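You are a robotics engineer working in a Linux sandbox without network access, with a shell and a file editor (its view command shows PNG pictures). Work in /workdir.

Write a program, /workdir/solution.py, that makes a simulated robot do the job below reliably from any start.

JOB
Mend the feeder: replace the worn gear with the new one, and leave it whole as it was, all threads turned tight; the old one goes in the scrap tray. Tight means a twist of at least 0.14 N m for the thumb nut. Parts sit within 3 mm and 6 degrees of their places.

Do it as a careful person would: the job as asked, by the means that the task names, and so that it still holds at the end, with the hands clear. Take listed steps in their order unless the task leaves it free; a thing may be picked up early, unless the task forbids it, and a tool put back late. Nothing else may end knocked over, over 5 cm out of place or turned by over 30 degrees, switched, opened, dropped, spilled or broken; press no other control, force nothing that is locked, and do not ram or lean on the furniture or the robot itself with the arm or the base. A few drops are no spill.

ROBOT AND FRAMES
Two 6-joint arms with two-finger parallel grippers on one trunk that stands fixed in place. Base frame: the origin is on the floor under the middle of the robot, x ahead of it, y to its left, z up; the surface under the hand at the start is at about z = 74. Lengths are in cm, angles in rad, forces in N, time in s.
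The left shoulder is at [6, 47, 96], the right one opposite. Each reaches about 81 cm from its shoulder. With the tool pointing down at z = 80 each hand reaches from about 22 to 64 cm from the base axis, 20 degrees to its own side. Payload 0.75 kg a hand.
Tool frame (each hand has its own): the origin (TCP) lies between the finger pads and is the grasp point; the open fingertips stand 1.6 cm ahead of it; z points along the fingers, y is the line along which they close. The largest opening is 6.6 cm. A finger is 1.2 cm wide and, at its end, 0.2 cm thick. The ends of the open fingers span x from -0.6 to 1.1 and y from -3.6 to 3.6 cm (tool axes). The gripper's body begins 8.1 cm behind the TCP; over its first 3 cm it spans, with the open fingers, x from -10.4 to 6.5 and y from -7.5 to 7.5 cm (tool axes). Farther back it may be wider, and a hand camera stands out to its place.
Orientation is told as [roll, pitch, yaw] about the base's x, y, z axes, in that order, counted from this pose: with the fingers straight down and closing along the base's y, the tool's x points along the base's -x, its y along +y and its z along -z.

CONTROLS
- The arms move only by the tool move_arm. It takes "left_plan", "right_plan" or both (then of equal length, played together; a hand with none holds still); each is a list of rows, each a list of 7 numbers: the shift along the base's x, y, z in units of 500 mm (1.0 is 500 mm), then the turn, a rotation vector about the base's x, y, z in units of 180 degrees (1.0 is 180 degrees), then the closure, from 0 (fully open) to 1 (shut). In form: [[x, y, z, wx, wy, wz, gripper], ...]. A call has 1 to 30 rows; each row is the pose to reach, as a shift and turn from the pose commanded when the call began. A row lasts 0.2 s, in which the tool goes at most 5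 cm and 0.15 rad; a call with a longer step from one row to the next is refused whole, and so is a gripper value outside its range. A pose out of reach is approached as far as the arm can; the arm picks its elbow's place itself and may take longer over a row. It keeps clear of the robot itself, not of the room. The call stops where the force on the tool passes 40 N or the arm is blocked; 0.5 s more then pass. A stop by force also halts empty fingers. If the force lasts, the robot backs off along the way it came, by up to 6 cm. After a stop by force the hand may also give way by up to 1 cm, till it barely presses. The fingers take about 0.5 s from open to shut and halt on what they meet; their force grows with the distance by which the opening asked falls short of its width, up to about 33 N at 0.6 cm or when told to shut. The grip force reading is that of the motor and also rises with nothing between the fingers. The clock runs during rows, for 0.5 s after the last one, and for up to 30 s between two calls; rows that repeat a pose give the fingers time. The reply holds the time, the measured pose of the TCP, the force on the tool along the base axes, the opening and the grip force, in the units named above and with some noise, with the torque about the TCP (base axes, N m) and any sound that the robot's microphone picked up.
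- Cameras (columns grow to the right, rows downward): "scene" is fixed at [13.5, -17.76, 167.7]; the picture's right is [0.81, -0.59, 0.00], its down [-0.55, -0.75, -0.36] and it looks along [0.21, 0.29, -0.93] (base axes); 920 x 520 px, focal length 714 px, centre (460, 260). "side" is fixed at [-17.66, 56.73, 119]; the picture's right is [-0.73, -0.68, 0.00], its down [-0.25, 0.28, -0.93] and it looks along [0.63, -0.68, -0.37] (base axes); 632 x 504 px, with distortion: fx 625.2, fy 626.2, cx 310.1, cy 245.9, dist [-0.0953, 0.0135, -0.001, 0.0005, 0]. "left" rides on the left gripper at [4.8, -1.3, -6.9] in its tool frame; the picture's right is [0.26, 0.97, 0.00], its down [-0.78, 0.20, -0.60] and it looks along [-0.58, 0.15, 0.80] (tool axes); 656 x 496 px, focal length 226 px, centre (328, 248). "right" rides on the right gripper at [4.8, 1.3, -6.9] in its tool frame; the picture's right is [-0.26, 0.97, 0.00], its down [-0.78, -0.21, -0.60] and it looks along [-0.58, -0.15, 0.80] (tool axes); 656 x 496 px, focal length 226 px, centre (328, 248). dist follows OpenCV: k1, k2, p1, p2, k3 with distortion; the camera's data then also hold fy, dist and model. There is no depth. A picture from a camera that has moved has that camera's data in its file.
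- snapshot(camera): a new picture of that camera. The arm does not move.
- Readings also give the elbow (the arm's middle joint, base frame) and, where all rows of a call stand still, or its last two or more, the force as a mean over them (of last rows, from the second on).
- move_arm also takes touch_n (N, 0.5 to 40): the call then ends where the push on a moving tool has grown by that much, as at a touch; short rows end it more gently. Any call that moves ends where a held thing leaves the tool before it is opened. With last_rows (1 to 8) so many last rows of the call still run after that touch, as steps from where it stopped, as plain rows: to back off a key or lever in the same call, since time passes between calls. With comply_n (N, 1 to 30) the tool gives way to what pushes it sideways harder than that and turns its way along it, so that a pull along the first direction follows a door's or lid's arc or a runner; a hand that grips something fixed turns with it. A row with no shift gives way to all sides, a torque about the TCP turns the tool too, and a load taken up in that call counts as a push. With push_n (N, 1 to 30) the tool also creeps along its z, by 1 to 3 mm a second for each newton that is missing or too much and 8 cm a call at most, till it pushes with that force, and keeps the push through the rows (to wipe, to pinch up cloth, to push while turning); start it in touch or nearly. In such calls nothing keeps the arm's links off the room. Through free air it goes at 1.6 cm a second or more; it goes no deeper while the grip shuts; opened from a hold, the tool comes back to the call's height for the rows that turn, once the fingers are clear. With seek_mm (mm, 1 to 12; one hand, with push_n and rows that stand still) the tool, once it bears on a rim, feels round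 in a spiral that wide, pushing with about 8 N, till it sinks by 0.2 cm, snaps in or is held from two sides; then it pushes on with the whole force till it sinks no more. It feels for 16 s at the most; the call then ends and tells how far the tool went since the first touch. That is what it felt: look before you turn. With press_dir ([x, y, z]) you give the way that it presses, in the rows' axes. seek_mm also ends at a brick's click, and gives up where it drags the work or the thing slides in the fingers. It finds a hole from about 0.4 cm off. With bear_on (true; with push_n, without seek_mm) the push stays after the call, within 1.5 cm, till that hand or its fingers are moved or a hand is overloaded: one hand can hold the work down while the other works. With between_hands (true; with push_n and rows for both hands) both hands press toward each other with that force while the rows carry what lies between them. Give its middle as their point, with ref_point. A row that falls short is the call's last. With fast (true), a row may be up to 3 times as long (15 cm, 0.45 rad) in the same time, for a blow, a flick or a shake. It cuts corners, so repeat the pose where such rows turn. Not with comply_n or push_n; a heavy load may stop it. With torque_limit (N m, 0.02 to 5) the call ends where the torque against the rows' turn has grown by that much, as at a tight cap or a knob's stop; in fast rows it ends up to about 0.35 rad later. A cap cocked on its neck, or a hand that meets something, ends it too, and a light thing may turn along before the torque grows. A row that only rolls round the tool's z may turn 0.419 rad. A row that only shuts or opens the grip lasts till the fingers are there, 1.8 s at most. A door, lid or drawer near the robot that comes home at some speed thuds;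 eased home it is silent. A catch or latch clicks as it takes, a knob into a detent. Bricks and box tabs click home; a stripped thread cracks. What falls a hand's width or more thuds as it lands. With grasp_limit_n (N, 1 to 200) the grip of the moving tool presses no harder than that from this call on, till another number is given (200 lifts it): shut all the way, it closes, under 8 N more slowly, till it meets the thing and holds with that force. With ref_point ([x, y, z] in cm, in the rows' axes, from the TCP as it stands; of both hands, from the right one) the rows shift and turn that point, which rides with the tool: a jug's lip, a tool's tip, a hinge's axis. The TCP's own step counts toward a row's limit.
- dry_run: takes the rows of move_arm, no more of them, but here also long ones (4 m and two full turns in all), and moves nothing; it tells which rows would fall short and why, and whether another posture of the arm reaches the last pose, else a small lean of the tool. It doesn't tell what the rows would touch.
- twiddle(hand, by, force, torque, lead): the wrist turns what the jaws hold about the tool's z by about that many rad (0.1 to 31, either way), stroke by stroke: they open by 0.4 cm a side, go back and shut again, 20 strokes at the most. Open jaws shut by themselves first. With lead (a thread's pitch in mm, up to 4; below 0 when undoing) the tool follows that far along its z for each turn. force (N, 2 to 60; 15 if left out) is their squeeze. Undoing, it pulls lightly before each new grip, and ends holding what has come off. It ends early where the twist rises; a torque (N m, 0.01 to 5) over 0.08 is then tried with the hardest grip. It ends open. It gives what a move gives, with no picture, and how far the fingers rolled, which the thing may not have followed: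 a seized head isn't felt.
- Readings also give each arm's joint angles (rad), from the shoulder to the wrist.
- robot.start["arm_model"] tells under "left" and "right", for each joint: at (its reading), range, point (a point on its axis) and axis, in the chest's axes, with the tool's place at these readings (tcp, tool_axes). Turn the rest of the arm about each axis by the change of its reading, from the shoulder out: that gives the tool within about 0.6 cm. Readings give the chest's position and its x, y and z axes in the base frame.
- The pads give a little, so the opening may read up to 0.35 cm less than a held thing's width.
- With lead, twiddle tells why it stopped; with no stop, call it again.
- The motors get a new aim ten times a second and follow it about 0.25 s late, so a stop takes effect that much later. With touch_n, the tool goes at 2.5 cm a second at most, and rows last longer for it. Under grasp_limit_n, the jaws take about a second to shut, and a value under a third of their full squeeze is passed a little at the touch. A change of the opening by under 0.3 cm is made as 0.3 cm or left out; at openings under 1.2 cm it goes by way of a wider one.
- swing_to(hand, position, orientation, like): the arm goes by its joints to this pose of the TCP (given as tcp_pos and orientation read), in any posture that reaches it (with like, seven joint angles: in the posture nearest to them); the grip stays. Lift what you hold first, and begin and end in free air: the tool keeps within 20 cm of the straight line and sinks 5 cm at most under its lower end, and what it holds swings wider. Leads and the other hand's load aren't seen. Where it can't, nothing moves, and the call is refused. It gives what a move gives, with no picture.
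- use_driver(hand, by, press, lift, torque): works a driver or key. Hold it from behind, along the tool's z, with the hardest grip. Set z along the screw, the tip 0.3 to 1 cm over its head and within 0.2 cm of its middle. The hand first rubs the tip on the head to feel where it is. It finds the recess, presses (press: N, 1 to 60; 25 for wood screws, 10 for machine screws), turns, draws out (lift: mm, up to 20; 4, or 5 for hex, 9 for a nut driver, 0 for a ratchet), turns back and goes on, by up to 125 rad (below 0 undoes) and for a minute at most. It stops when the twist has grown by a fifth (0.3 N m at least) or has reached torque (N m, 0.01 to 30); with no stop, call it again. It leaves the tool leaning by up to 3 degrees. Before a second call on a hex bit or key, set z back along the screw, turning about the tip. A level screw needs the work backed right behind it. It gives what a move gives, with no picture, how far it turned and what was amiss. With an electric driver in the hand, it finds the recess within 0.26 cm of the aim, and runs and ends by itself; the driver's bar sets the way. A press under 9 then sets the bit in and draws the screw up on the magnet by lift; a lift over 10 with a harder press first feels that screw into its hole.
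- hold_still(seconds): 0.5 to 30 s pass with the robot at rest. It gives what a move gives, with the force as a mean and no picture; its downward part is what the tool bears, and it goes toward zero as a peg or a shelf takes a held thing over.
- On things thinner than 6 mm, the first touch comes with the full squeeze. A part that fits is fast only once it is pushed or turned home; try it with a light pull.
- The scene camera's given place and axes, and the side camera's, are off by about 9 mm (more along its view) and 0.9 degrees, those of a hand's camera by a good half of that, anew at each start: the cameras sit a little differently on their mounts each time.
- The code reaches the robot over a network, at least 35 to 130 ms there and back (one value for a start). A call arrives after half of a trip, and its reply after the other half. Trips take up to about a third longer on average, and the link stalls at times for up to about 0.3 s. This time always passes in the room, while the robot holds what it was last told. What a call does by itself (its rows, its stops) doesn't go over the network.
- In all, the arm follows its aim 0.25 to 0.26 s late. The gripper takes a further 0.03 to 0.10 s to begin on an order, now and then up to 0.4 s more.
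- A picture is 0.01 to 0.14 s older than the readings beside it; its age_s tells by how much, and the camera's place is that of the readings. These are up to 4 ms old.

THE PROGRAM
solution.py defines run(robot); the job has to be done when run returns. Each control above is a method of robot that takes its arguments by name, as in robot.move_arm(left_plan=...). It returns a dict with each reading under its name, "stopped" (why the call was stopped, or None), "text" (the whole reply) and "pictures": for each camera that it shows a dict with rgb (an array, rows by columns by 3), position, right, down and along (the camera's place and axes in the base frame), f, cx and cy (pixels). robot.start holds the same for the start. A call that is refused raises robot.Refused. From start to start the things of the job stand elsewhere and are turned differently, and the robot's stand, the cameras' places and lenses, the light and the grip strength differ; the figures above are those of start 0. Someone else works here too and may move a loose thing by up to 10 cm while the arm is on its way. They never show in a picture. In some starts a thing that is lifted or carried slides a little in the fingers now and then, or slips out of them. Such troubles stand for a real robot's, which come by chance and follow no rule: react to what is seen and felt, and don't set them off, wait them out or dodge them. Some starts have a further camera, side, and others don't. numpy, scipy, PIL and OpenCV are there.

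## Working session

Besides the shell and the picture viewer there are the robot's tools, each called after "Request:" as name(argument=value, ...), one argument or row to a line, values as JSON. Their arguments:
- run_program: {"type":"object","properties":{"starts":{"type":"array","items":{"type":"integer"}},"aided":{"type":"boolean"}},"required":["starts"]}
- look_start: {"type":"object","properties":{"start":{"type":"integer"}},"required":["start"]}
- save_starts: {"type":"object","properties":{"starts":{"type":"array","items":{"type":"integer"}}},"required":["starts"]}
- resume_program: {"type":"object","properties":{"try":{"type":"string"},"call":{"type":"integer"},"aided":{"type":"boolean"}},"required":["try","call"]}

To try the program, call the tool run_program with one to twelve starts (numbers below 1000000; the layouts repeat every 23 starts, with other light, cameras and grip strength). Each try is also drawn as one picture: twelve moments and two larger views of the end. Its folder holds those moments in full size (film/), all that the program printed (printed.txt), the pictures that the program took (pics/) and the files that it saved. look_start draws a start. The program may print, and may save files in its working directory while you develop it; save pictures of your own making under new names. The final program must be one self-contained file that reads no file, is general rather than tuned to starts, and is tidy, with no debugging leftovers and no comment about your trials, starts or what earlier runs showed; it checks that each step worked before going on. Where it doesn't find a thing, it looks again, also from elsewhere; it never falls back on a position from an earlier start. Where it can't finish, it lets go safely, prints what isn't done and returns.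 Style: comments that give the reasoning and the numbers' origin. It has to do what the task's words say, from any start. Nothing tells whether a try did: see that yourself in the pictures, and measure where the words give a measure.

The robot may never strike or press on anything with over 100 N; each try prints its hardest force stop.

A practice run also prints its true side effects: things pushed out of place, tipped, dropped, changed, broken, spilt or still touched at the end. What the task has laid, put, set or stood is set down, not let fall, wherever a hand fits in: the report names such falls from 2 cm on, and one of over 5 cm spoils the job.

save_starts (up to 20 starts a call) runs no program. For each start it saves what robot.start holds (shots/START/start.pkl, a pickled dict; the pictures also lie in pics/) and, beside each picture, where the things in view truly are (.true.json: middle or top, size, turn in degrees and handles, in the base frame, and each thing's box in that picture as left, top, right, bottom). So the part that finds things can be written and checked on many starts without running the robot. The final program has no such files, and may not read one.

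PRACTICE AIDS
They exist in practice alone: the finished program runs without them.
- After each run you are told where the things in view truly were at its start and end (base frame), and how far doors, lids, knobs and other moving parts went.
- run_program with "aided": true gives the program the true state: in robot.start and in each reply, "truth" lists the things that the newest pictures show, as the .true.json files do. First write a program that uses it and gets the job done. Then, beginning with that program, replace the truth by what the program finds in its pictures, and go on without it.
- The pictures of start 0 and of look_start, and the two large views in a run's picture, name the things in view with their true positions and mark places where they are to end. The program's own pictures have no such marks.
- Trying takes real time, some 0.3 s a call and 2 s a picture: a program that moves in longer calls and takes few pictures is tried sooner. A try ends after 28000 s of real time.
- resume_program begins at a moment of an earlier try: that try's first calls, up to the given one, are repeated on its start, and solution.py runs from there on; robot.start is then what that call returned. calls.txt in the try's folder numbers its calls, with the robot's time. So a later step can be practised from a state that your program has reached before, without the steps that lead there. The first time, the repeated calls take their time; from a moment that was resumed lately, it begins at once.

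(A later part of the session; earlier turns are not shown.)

```bash
cd /workdir && ls runs | head -30 | tr '\n' ' '; cat dev/e10.py | head -80; for r in runs/011_start6 runs/012_start6; do echo == $r; cut -c1-150 $r/log.txt | grep -v "step\|^fixed\|^PIC" | tail -60; done
```

```text
003_start0 004_start0 004_start13 004_start2 004_start7 005_start0 005_start2 006_start20 006_start7 007_start6 008_start6 009_start6 010_start6 011_start6 012_start6 013_start0 013_start1 013_start10 013_start11 013_start2 013_start3 013_start4 013_start5 013_start6 013_start7 013_start8 013_start9 014_start6 014_start7 015_start1 
def run(robot):
    hands=[Hand(robot,s) for s in ('left','right')]
    for H in hands: H.swing(H.angles_for(pointing_down([28,H.sign*45,100])))
    r=robot.snapshot(camera='scene')
    _pk.dump((r['pictures']['scene'],r['truth']),open('scene.pkl','wb'))
== runs/011_start6
== runs/012_start6cut: runs/011_start6/log.txt: No such file or directory
cut: runs/012_start6/log.txt: No such file or directory
```

```bash
cd /workdir && ls runs/012_start6 runs/011_start6 | grep -v pkl; for r in runs/011_start6 runs/012_start6; do echo == $r; cut -c1-130 $r/printed.txt | grep -i "tw\|tight\|yaw" | grep -v step | tail -48; done; sed -n 1,200p dev/e9.py | grep -n -i "roll\|tight" | head -20
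```

```text
runs/011_start6:
calls.txt
film
film.png
pics
printed.txt
solution.py

runs/012_start6:
calls.txt
film
film.png
pics
printed.txt
solution.py
== runs/011_start6
  tw -0.249 t 672.60 p [-0.19 -3.28  9.04] lean [ 0.09 -0.  ] B -0.32 F [ 0.5 -0.6 -0.2] Tz 0.14 w 2.05 lead [  1. -24.   6.  -1. 
  tw -0.265 t 673.40 p [-0.19 -3.27  9.04] lean [0.07 0.  ] B 0.03 F [ 0.6 -1.   0.2] Tz 0.10 w 2.05 lead [  2. -23.   5.  -1.  -6
  tw -0.293 t 674.20 p [-0.2  -3.27  9.04] lean [0.16 0.09] B -1.44 F [ 6.3 -4.4 -0.3] Tz 0.10 w 2.05 lead [  2. -23.   4.  -3.  -
  tw -0.309 t 675.00 p [-0.19 -3.28  9.04] lean [0.13 0.04] B 2.61 F [-7.9  8.2  0.9] Tz 0.11 w 2.05 lead [  2. -24.   7.  -2.  -8
  tw -0.329 t 675.80 p [-0.19 -3.28  9.03] lean [0.25 0.06] B 1.65 F [-6.5  7.1  0.2] Tz 0.13 w 2.05 lead [  2. -25.  10.  -4. -10
  tw -0.352 t 676.60 p [-0.2  -3.27  9.03] lean [0.26 0.07] B -0.06 F [-1.4  1.8 -0.4] Tz 0.13 w 2.05 lead [  3. -24.   8.  -4.  -
  tw -0.367 t 677.40 p [-0.19 -3.28  9.04] lean [0.22 0.03] B 1.21 F [-8.5  8.5 -0.6] Tz 0.11 w 2.05 lead [  2. -25.  10.  -3. -11
  tw -0.392 t 678.20 p [-0.2  -3.28  9.04] lean [0.33 0.11] B 0.66 F [-5.4  6.4 -0.6] Tz 0.13 w 2.05 lead [  3. -25.  10.  -6. -11
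  tw -0.408 t 679.00 p [-0.2  -3.26  9.03] lean [0.33 0.1 ] B 0.63 F [-2.   2.   0.2] Tz 0.14 w 2.05 lead [  3. -25.   8.  -5. -10
  tw -0.433 t 679.80 p [-0.21 -3.27  9.04] lean [0.42 0.18] B 0.47 F [-6.1  6.8 -0.9] Tz 0.10 w 2.05 lead [  4. -25.  10.  -8. -11
  tw -0.449 t 680.60 p [-0.22 -3.26  9.04] lean [0.39 0.13] B -0.24 F [ 0.2  0.8 -0.3] Tz 0.18 w 2.05 lead [  3. -25.   8.  -7. -1
  tw -0.471 t 681.50 p [-0.21 -3.27  9.05] lean [0.46 0.17] B 2.12 F [-7.7  7.5  0.5] Tz 0.08 w 2.05 lead [  4. -26.  12.  -8. -13
  tw -0.487 t 682.20 p [-0.21 -3.26  9.05] lean [0.46 0.25] B 0.39 F [-2.4  3.1 -0.2] Tz 0.13 w 2.05 lead [  4. -24.   8.  -9. -10
  tw -0.513 t 683.00 p [-0.22 -3.25  9.04] lean [0.48 0.24] B 0.33 F [0.1 1.3 0.2] Tz 0.12 w 2.05 lead [  4. -24.   7.  -9. -10.  
  tw -0.533 t 684.00 p [-0.22 -3.24  9.04] lean [0.57 0.29] B -0.62 F [ 3.5 -3.3  0.1] Tz 0.10 w 2.05 lead [  5. -24.   8. -11. -1
  tw -0.549 t 684.80 p [-0.22 -3.24  9.04] lean [0.57 0.27] B -0.07 F [ 0.   0.3 -0.1] Tz 0.10 w 2.05 lead [  5. -24.   8. -11. -1
  tw -0.570 t 685.60 p [-0.23 -3.24  9.05] lean [0.53 0.31] B -0.04 F [ 1.5 -0.7  0.2] Tz 0.14 w 2.05 lead [  5. -23.   6. -11.  -
  tw -0.589 t 686.50 p [-0.22 -3.25  9.05] lean [0.57 0.31] B 0.31 F [-2.   2.8 -0.2] Tz 0.07 w 2.05 lead [  5. -25.   9. -11. -11
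  tw -0.608 t 687.30 p [-0.22 -3.26  9.05] lean [0.55 0.21] B 1.00 F [-11.3  11.2  -1.4] Tz 0.11 w 2.05 lead [  4. -26.  12. -10. 
  tw -0.637 t 688.10 p [-0.22 -3.25  9.06] lean [0.69 0.31] B 1.57 F [-9.8  9.6 -0.5] Tz 0.14 w 2.05 lead [  6. -26.  12. -12. -15
  tw -0.655 t 688.90 p [-0.23 -3.23  9.05] lean [0.63 0.29] B 0.45 F [ 0.3 -0.2  0.5] Tz 0.12 w 2.05 lead [  5. -25.   8. -11. -12
  tw -0.670 t 689.70 p [-0.22 -3.25  9.05] lean [0.68 0.3 ] B 2.30 F [-9.6 10.1  0.2] Tz 0.12 w 2.05 lead [  5. -26.  12. -12. -15
  tw -0.692 t 690.50 p [-0.24 -3.24  9.05] lean [0.77 0.32] B 0.79 F [-2.5  2.1  0.3] Tz 0.12 w 2.05 lead [  6. -27.  12. -14. -15
  tw -0.710 t 691.30 p [-0.23 -3.23  9.05] lean [0.7  0.36] B 0.65 F [-2.3  3.8  0. ] Tz 0.14 w 2.05 lead [  6. -25.   9. -13. -12
  tw -0.739 t 692.20 p [-0.23 -3.23  9.05] lean [0.81 0.41] B 0.46 F [-4.8  6.1 -0.7] Tz 0.08 w 2.05 lead [  7. -26.  11. -15. -14
  tw -0.756 t 693.00 p [-0.24 -3.22  9.05] lean [0.85 0.42] B -0.41 F [ 1.9 -1.  -0.1] Tz 0.13 w 2.05 lead [  7. -25.  10. -16. -1
  tw -0.770 t 693.80 p [-0.23 -3.23  9.06] lean [0.83 0.37] B 1.27 F [-8.3  8.3 -0.5] Tz 0.09 w 2.05 lead [  7. -26.  12. -15. -16
  tw -0.794 t 694.60 p [-0.23 -3.23  9.06] lean [0.8  0.38] B 1.86 F [-9.   9.4 -0.1] Tz 0.11 w 2.05 lead [  6. -26.  11. -15. -15
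  tw -0.817 t 695.50 p [-0.24 -3.22  9.06] lean [0.94 0.45] B 0.79 F [-6.3  6.7 -0.6] Tz 0.12 w 2.05 lead [  7. -26.  12. -17. -16
  tw -0.834 t 696.30 p [-0.24 -3.22  9.06] lean [0.99 0.44] B 1.81 F [-9.8  9.  -0.2] Tz 0.12 w 2.05 lead [  8. -28.  14. -18. -18
  tw -0.851 t 697.10 p [-0.24 -3.22  9.06] lean [1.   0.41] B 2.27 F [-9.   9.5  0.3] Tz 0.11 w 2.05 lead [  8. -28.  15. -17. -19
  tw -0.874 t 697.90 p [-0.24 -3.22  9.06] lean [0.98 0.42] B 2.37 F [-11.3  10.9   0. ] Tz 0.13 w 2.05 lead [  8. -28.  15. -17. 
  tw -0.892 t 698.70 p [-0.24 -3.22  9.06] lean [0.99 0.38] B 2.55 F [-10.4  10.7   0.3] Tz 0.11 w 2.05 lead [  7. -29.  16. -17. 
  tw -0.919 t 699.50 p [-0.24 -3.21  9.05] lean [1.12 0.46] B 2.79 F [-7.8  8.1  1.1] Tz 0.11 w 2.05 lead [  8. -29.  17. -19. -21
  tw -0.938 t 700.30 p [-0.24 -3.21  9.05] lean [1.12 0.44] B 2.35 F [-10.1   9.1   0.3] Tz 0.10 w 2.05 lead [  8. -29.  18. -19. 
  tw -0.953 t 701.20 p [-0.24 -3.21  9.05] lean [1.09 0.39] B 3.51 F [-11.1  11.5   1.1] Tz 0.10 w 2.05 lead [  8. -30.  18. -18. 
  tw -0.971 t 702.00 p [-0.24 -3.21  9.05] lean [1.14 0.45] B 2.22 F [-11.6  11.1  -0.2] Tz 0.11 w 2.05 lead [  8. -30.  18. -20. 
  tw -0.990 t 702.80 p [-0.22 -3.21  9.05] lean [1.1  0.42] B 1.20 F [-10.4  11.2  -1.1] Tz 0.10 w 2.05 lead [  8. -30.  19. -19. 
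  tw -1.011 t 703.60 p [-0.24 -3.2   9.05] lean [1.23 0.45] B 2.75 F [-8.8  8.6  0.9] Tz 0.13 w 2.05 lead [  9. -31.  21. -21. -24
  tw -1.034 t 704.40 p [-0.22 -3.21  9.06] lean [1.14 0.44] B 1.90 F [-11.5  11.   -0.5] Tz 0.12 w 2.05 lead [  9. -30.  20. -19. 
  tw -1.049 t 705.20 p [-0.23 -3.2   9.06] lean [1.19 0.42] B 0.95 F [-11.2  11.8  -1.5] Tz 0.14 w 2.05 lead [  9. -32.  22. -20. 
  tw -1.077 t 706.00 p [-0.24 -3.19  9.06] lean [1.24 0.38] B 2.77 F [-10.8  11.5   0.4] Tz 0.13 w 2.05 lead [  9. -32.  23. -20. 
  tw -1.090 t 706.80 p [-0.23 -3.19  9.06] lean [1.22 0.42] B 2.06 F [-12.   13.   -0.6] Tz 0.10 w 2.05 lead [  9. -32.  23. -20. 
  tw -1.113 t 707.60 p [-0.24 -3.19  9.06] lean [1.28 0.45] B 2.51 F [-9.7  9.2  0.5] Tz 0.13 w 2.05 lead [  9. -32.  23. -21. -26
  tw -1.131 t 708.40 p [-0.23 -3.19  9.06] lean [1.3  0.47] B 2.25 F [-11.4  11.6  -0.2] Tz 0.15 w 2.05 lead [ 10. -32.  23. -22. 
  tw -1.154 t 709.30 p [-0.23 -3.18  9.06] lean [1.35 0.45] B 1.78 F [-10.3  11.1  -0.5] Tz 0.13 w 2.05 lead [ 10. -33.  25. -22. 
  tw -1.169 t 710.10 p [-0.23 -3.18  9.06] lean [1.33 0.44] B 2.01 F [-13.1  12.3  -0.7] Tz 0.10 w 2.05 lead [ 10. -33.  25. -22. 
  tw -1.197 t 710.90 p [-0.23 -3.18  9.06] lean [1.36 0.39] B 1.61 F [-10.9  10.8  -0.7] Tz 0.09 w 2.05 lead [ 10. -34.  27. -21. 
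== runs/012_start6
tighten -0.014 lead -0.013 Tz 0.25 w 2.05 None []
tighten -0.032 lead -0.015 Tz 0.25 w 2.05 None []
tighten -0.051 lead -0.016 Tz 0.28 w 2.05 None []
tighten -0.072 lead -0.015 Tz 0.31 w 2.05 -74.00 []
tighten -0.090 lead -0.017 Tz 0.31 w 2.05 None []
tighten -0.108 lead -0.019 Tz 0.30 w 2.05 None []
tighten -0.132 lead -0.015 Tz 0.34 w 2.05 None []
tighten -0.149 lead -0.018 Tz 0.27 w 2.05 -76.00 []
tighten -0.167 lead -0.020 Tz 0.32 w 2.05 None []
tighten -0.191 lead -0.016 Tz 0.32 w 2.05 None []
tighten -0.206 lead -0.021 Tz 0.29 w 2.05 None []
tighten -0.235 lead -0.012 Tz 0.26 w 2.01 -76.00 []
tighten -0.251 lead -0.016 Tz 0.26 w 2.01 None []
tighten -0.268 lead -0.019 Tz 0.31 w 2.05 None []
tighten -0.293 lead -0.014 Tz 0.31 w 2.05 None []
tighten -0.311 lead -0.016 Tz 0.33 w 2.05 -77.00 []
tighten -0.328 lead -0.019 Tz 0.33 w 2.05 None []
tighten -0.350 lead -0.017 Tz 0.34 w 2.05 None []
tighten -0.367 lead -0.020 Tz 0.34 w 2.05 None []
tighten -0.390 lead -0.017 Tz 0.36 w 2.05 -79.00 []
tighten -0.406 lead -0.021 Tz 0.39 w 2.05 None []
tighten -0.428 lead -0.019 Tz 0.38 w 2.05 None []
tighten -0.451 lead -0.016 Tz 0.37 w 2.05 None []
tighten -0.463 lead -0.024 Tz 0.39 w 2.05 -81.00 []
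tighten -0.486 lead -0.021 Tz 0.42 w 2.05 None []
tighten -0.507 lead -0.020 Tz 0.45 w 2.05 None []
tighten -0.528 lead -0.019 Tz 0.44 w 2.05 None []
tighten -0.542 lead -0.025 Tz 0.42 w 2.05 -83.00 []
tighten -0.568 lead -0.019 Tz 0.41 w 2.05 None []
tighten -0.582 lead -0.025 Tz 0.43 w 2.05 None []
tighten -0.608 lead -0.019 Tz 0.37 w 2.05 None []
tighten -0.627 lead -0.020 Tz 0.41 w 2.05 -84.00 []
tighten -0.649 lead -0.019 Tz 0.35 w 2.08 None []
tighten -0.674 lead -0.013 Tz 0.15 w 2.05 None []
tighten -0.695 lead -0.012 Tz 0.23 w 2.05 None []
tighten -0.714 lead -0.013 Tz 0.22 w 2.05 -85.00 []
tighten -0.733 lead -0.014 Tz 0.25 w 2.05 None []
tighten -0.751 lead -0.016 Tz 0.24 w 2.01 None []
tighten -0.768 lead -0.019 Tz 0.34 w 2.01 None []
tighten -0.787 lead -0.020 Tz 0.36 w 2.01 -85.00 []
tighten -0.806 lead -0.021 Tz 0.35 w 2.01 None []
tighten -0.826 lead -0.021 Tz 0.36 w 2.01 None []
tighten -0.847 lead -0.020 Tz 0.38 w 2.01 None []
tighten -0.862 lead -0.025 Tz 0.39 w 2.01 -86.00 []
tighten -0.887 lead -0.020 Tz 0.39 w 2.01 None []
tighten -0.904 lead -0.023 Tz 0.37 w 2.01 None []
tighten -0.932 lead -0.015 Tz 0.12 w 2.01 None []
tighten -0.949 lead -0.018 Tz 0.19 w 1.98 -86.00 []
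101:            H.roll(d); t=TRUE(robot.snapshot(camera=side),'thumb nut') if i%4==3 else None
104:    regrip(0.0); tr('nut'); twist(12,0.02,'undo'); H.roll(2.5); tr('nut')
107:        regrip(1.5,force); q5=H.q[5]; H.roll(-4.0,pace=pace,torque_limit=0.08); st(f'stopped {H.q[5]-q5:.3f}'); tr('nut')
108:        regrip(0.0); twist(12,0.02,'undo'); H.roll(2.5); tr('nut')
109:    regrip(1.5,8); q5=H.q[5]; H.roll(-4.0,pace=0.2); st(f'slipped {H.q[5]-q5:.3f}'); tr('nut')
110:    regrip(1.5); twist(48,-0.02,'tighten'); tr('nut')
```

```bash
cd /workdir && cut -c1-100 runs/012_start6/printed.txt | grep -v "step" | awk '{ if ($1=="tighten"||$1=="undo") printf "%s(%s %s%s) ", substr($1,1,1), $2, $6, ($9=="None"?"":" y" $9); else print "\n" $0 }' | head -60 | cut -c1-1500; sed -n 88,112p dev/e9.py
```

```text
fingers left 0.85 1.00 96 [ 0.51  0.42  0.17  0.   -0.   -0.  ]

fixed left 60 0.79 0.98 158 [ 0.07  1.31 -0.22] [ 2.81  2.44 -2.48]

fingers left 0.90 0.99 76 [ 0.03  0.01 -0.04  0.   -0.   -0.  ]

fixed left 6 0.81 0.97 191 [-0.05 -0.06 -0.05] [-0.16  0.13 -0.06]

fixed left 6 0.93 0.99 258 [ 0.02 -0.02  0.08] [-0.48 -0.23 -0.1 ]

   s t 17.40 p [-0.02 -0.09 11.99] lean [-0.22 -0.25] B 2.19 F [ 0.6 -1.5  2.5] Tz 0.12 w 4.40 lead 

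   s t 18.20 p [-0.06 -0.09 11.53] lean [-0.24 -0.17] B 2.99 F [ 2.1 -1.4  3.5] Tz 0.09 w 4.40 lead 

   s t 19.10 p [-0.12 -0.06 10.88] lean [-0.19 -0.27] B 2.34 F [ 2.3 -1.8  2.9] Tz 0.05 w 4.40 lead 

   s t 19.90 p [ 0.07  0.1  10.49] lean [-0.6  -0.55] B 2.56 F [ 1.6 -0.2  2.8] Tz 0.04 w 4.40 lead 

   s t 20.60 p [ 0.07  0.08 10.23] lean [-0.62 -0.54] B 3.45 F [ 1.3 -1.5  3.8] Tz -0.02 w 4.40 lead

fixed left 6 0.92 0.99 275 [-0.03  0.01  0.  ] [-0.09  0.02 -0.03]

   s t 21.60 p [-0.03  0.01  9.82] lean [-0.25 -0.47] B 3.01 F [-0.5  0.4  2.9] Tz 0.04 w 4.40 lead 

   s t 22.50 p [ 0.02 -0.06  9.56] lean [-0.4 -0.3] B 3.09 F [ 1.  -0.8  3.3] Tz 0.02 w 4.40 lead [-

   s t 23.30 p [ 0.08 -0.07  9.24] lean [-0.32 -0.35] B 2.16 F [0.4 0.1 2.2] Tz 0.09 w 4.40 lead [ -

   s t 24.10 p [-0.08  0.05  8.85] lean [-0.18 -0.59] B 2.19 F [-2.1  2.4  1.7] Tz 0.03 w 4.40 lead 

   s t 24.90 p [-0.03  0.02  8.6 ] lean [-0.2  -0.57] B 2.75 F [-1.6  1.7  2.4] Tz 0.03 w 4.40 lead 

shut t 26.10 p [0.   0.03 8.58] lean [-0.21 -0.57] B 3.72 F [ 0.51 -0.84  3.86] Tz 0.02 w 3.07 lead 

  pull t 26.90 p [0.  0.  8.4] lean [-0.01  0.01] B 1.53 F [ 3.4 -3.9  2.3] Tz 0.01 w 3.07 lead [ -2

  pull t 27.70 p [0.  0.  8.4] lean [ 0. -0.] B -0.85 F [-0.5 -0.1 -0.9] Tz 0.04 w 3.07 lead [ -2. -

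  pull t 28.50 p [ 0.   -0.01  8.4 ] lean [ 0. -0.] B -4.87 F [-1.5  1.6 -5.2] Tz 0.05 w 3.07 lead [

  pull t 29.30 p [-0.01 -0.01  8.41] lean [ 0.01 -0.01] B -8.95 F [-3.8  3.3 -9.7] Tz 0.01 w 3.07 le

  pull t 30.10 p [-0.01 -0.01  8.41] lean [ 0.07 -0.02] B -12.39 F [ -4.5   3.1 -13.2] Tz -0.02 w 3.

  pull t 30.90 p [-0.02  0.    8.4 ] lean [ 0.07 -0.12] B -15.09 F [ -0.3  -2.2 -14.9] Tz 0.04 w 3.0

  pull t 31.70 p [-0.02  0.    8.41] lean [ 0.08 -0.13] B -18.78 F [  0.5  -1.2 -18.6] Tz 0.02 w 3.0

  pull t 32.50 p [-0.03  0.05  8.98] lean [ 0.28 -0.35] B -8.36 F [ 5.  -4.4 -7.3] Tz 0.00 w 3.07 le

   s t 33.30 p [-0.35  0.34  9.54] lean [ 1.05 -1.07] B -3.50 F [ 3.5 -4.1 -2.6] Tz 0.04 w 3.07 lead

   s t 34.10 p [-0.3   0.31 10.08] lean [ 1.22 -1.2 ] B -2.23 F [-2.3  2.2 -2.8] Tz 0.00 w 3.07 lead

   s t 34.90 p [-0.11  0.13 10.4 ] lean [ 0.93 -0.83] B -1.91 F [-4.1  2.7 -2.8] Tz 0.01 w 3.07 lead

fixed left 6 0.93 0.99 227 [ 0.02 -0.06  0.02] [-0.13 -0.02 -0.02]

held wheel 0.74 43 [-0.03  0.01  1.81] [-0.04  0.86 -0.17]
    spots=SPOTS
    P=pick('wheel'); took('wheel',P); z0=H.pose.p[2]
    for i in range(30):
        H.send([H.command+H.angles_for(H.pose.shifted(0.3*UP))-H.q]); st('  pull')
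        if H.pose.p[2]-z0>0.25: break
    lift(1.2); see('wheel_e'); park('wheel',spots[0])
    T=pointing_down(F@SEATS['nut']+UP*(0.3+TIP),Y)
    def regrip(q5,force=200,z=0):
        H.relax(); H.set_opening(3.2); H.travel(H.pose.shifted(3.5*UP)); c=H.command.copy(); c[5]=q5; H.swing(c); st('swung')
        T2=pointing_down(T.p+UP*z,H.pose.yaw); slide(T2.shifted(UP*1.5),0.5); slide(T2); H.set_opening(-1,grasp_limit_n=force); st('shut'); LOG(H.squeeze)
    def twist(n,d,tag):
        q5=H.q[5]
        for i in range(n):
            H.roll(d); t=TRUE(robot.snapshot(camera=side),'thumb nut') if i%4==3 else None
            LOG(tag,f'{H.q[5]-q5:.3f} lead {H.command[5]-H.q[5]:.3f} Tz {H.torque[2]:.2f} w {H.width}',t and t['yaw'],[l for l in H.reply['text'].split('\n') if 'heard' in l])
    H.set_opening(3.2); over(T,3.5); see('nut_a')
    regrip(0.0); tr('nut'); twist(12,0.02,'undo'); H.roll(2.5); tr('nut')
    for force,pace in ((200,0.05),(8,0.1),(12,0.2),(200,0.1)):
        LOG('TRY',force,pace)
        regrip(1.5,force); q5=H.q[5]; H.roll(-4.0,pace=pace,torque_limit=0.08); st(f'stopped {H.q[5]-q5:.3f}'); tr('nut')
        regrip(0.0); twist(12,0.02,'undo'); H.roll(2.5); tr('nut')
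    regrip(1.5,8); q5=H.q[5]; H.roll(-4.0,pace=0.2); st(f'slipped {H.q[5]-q5:.3f}'); tr('nut')
    regrip(1.5); twist(48,-0.02,'tighten'); tr('nut')
    regrip(0.0); twist(16,0.02,'undo')
    H.relax(); H.set_opening(3.2); H.travel(H.pose.shifted(3.5*UP))
```

```bash
cd /workdir && grep -E "^(tighten|undo|TRY|stopped|slipped| *TRUE nut| *true)" runs/012_start6/printed.txt | awk '{ if ($1=="tighten"||$1=="undo") printf "%s(%s%s) ", substr($1,1,1), $6, ($9=="None"?"":" y" $9); else print "\n" substr($0,1,120) }' | grep -v '^$' | cut -c1-900
```

```text
   true wheel (array([-10. ,  -2.8,   0.8]), -89.0, 0)
   true nut (array([ 0. , -3.3,  8.7]), -90.0, 0)
u(-0.25) u(-0.25) u(-0.24) u(-0.20 y-86.00) u(-0.23) u(-0.19) u(-0.16) u(-0.16 y-82.00) u(-0.15) u(-0.18) u(-0.13) u(-0.13 y-77.00) 
   true nut (array([ 0. , -3.3,  8.7]), 66.0, 0)
TRY 200 0.05
stopped -3.988 t 116.70 p [ 0.98 -3.3   8.15] lean [-1.51  0.72] B -1.08 F [ 0.8  0.  -1. ] Tz 0.30 w 1.71 lead [ 10. -1
   true nut (array([ 0. , -3.3,  8.7]), -99.0, 0)
u(-0.27) u(-0.28) u(-0.34) u(-0.38 y-99.00) u(-0.31) u(-0.29) u(-0.35) u(-0.34 y-98.00) u(-0.37) u(-0.31) u(-0.28) u(-0.28 y-97.00) 
   true nut (array([ 0. , -3.3,  8.7]), 43.0, 0)
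TRY 8 0.10
stopped -1.159 t 163.10 p [-0.13 -3.23  7.95] lean [0.2  0.19] B -0.55 F [-5.6  5.5 -1.6] Tz -0.13 w 2.14 lead [0. 0. 0.
   true nut (array([ 0. , -3.3,  8.7]), -21.0, 0)
u(-0.10) u(-0.12) u(-0.10) u(-0.13 y-17.00) u(-0.11) u(-0.07) u(-0.10) u(-0.12 y-12.00) u(-0.11) u(-0.14) u(-0.10) u(-0.08 y-7.00) 
   true nut (array([ 0. , -3.3,  8.7]), 135.0, 0)
TRY 12 0.20
stopped -3.987 t 211.60 p [-0.12 -3.26  8.06] lean [0.1  0.02] B 1.54 F [-9.5  8.7 -0.2] Tz 0.17 w 2.11 lead [ -1. -16. 
   true nut (array([ 0. , -3.3,  8.7]), -69.0, 0)
u(-0.18) u(-0.20) u(-0.19) u(-0.15 y-65.00) u(-0.17) u(-0.16) u(-0.10) u(-0.12 y-61.00) u(-0.13) u(-0.14) u(-0.08) u(-0.14 y-56.00) 
   true nut (array([ 0. , -3.3,  8.7]), 87.0, 0)
TRY 200 0.10
stopped -2.785 t 260.80 p [ 0.05 -3.22  8.11] lean [-0.08 -0.39] B -0.67 F [-10.4   9.7  -2.6] Tz -0.23 w 2.08 lead [0. 
   true nut (array([ 0. , -3.3,  8.7]), -73.0, 0)
u(-0.24) u(-0.29) u(-0.24) u(-0.22 y-69.00) u(-0.18) u(-0.20) u(-0.17) u(-0.15 y-64.00) u(-0.12) u(-0.13) u(-0.10) u(-0.13 y-60.00) 
   true nut (array([ 0. , -3.3,  8.7]), 83.0, 0)
slipped -3.990 t 309.20 p [-0.31 -3.24  7.94] lean [ 0.26 -0.56] B 4.47 F [-2.2  0.7  4.2] Tz 0.20 w 2.14 lead [ -3. -14
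   true nut (array([ 0. , -3.3,  8.7]), -70.0, 0)
t(0.25) t(0.25) t(0.28) t(0.31 y-74.00) t(0.31) t(0.30) t(0.34) t(0.27 y-76.00) t(0.32) t(0.32) t(0.29) t(0.26 y-76.00) t(0.26) t(0.31) t(0.31) t(0.33 y-77.00) t(0.33) t(0.34) t(0.34) t(0.36 y-79.00) t(0.39) t(0.38) t(0.37) t(0.39 y-81.00) t(0.42) t(0.45) t(0.44) t(0.42 y-83.00) t(0.41) t(0.43) t(0.37) t(0.41 y-84.00) t(0.35) t(0.15) t(0.23) t(0.22 y-85.00) t(0.25) t(0.24) t(0.34) t(0.36 y-85.00) t(0.35) t(0.36) t(0.38) t(0.39 y-86.00) t(0.39) t(0.37) t(0.12) t(0.19 y-86.00) 
   true nut (array([ 0. , -3.3,  8.7]), -86.0, 0)
u(-0.27) u(-0.30) u(-0.28) u(-0.26 y-85.00) u(-0.27) u(-0.21) u(-0.05) u(-0.17 y-85.00) u(-0.20) u(-0.24) u(-0.30) u(-0.22 y-85.00) u(-0.30) u(-0.29) u(-0.30) u(-0.35 y-84.00) 
```

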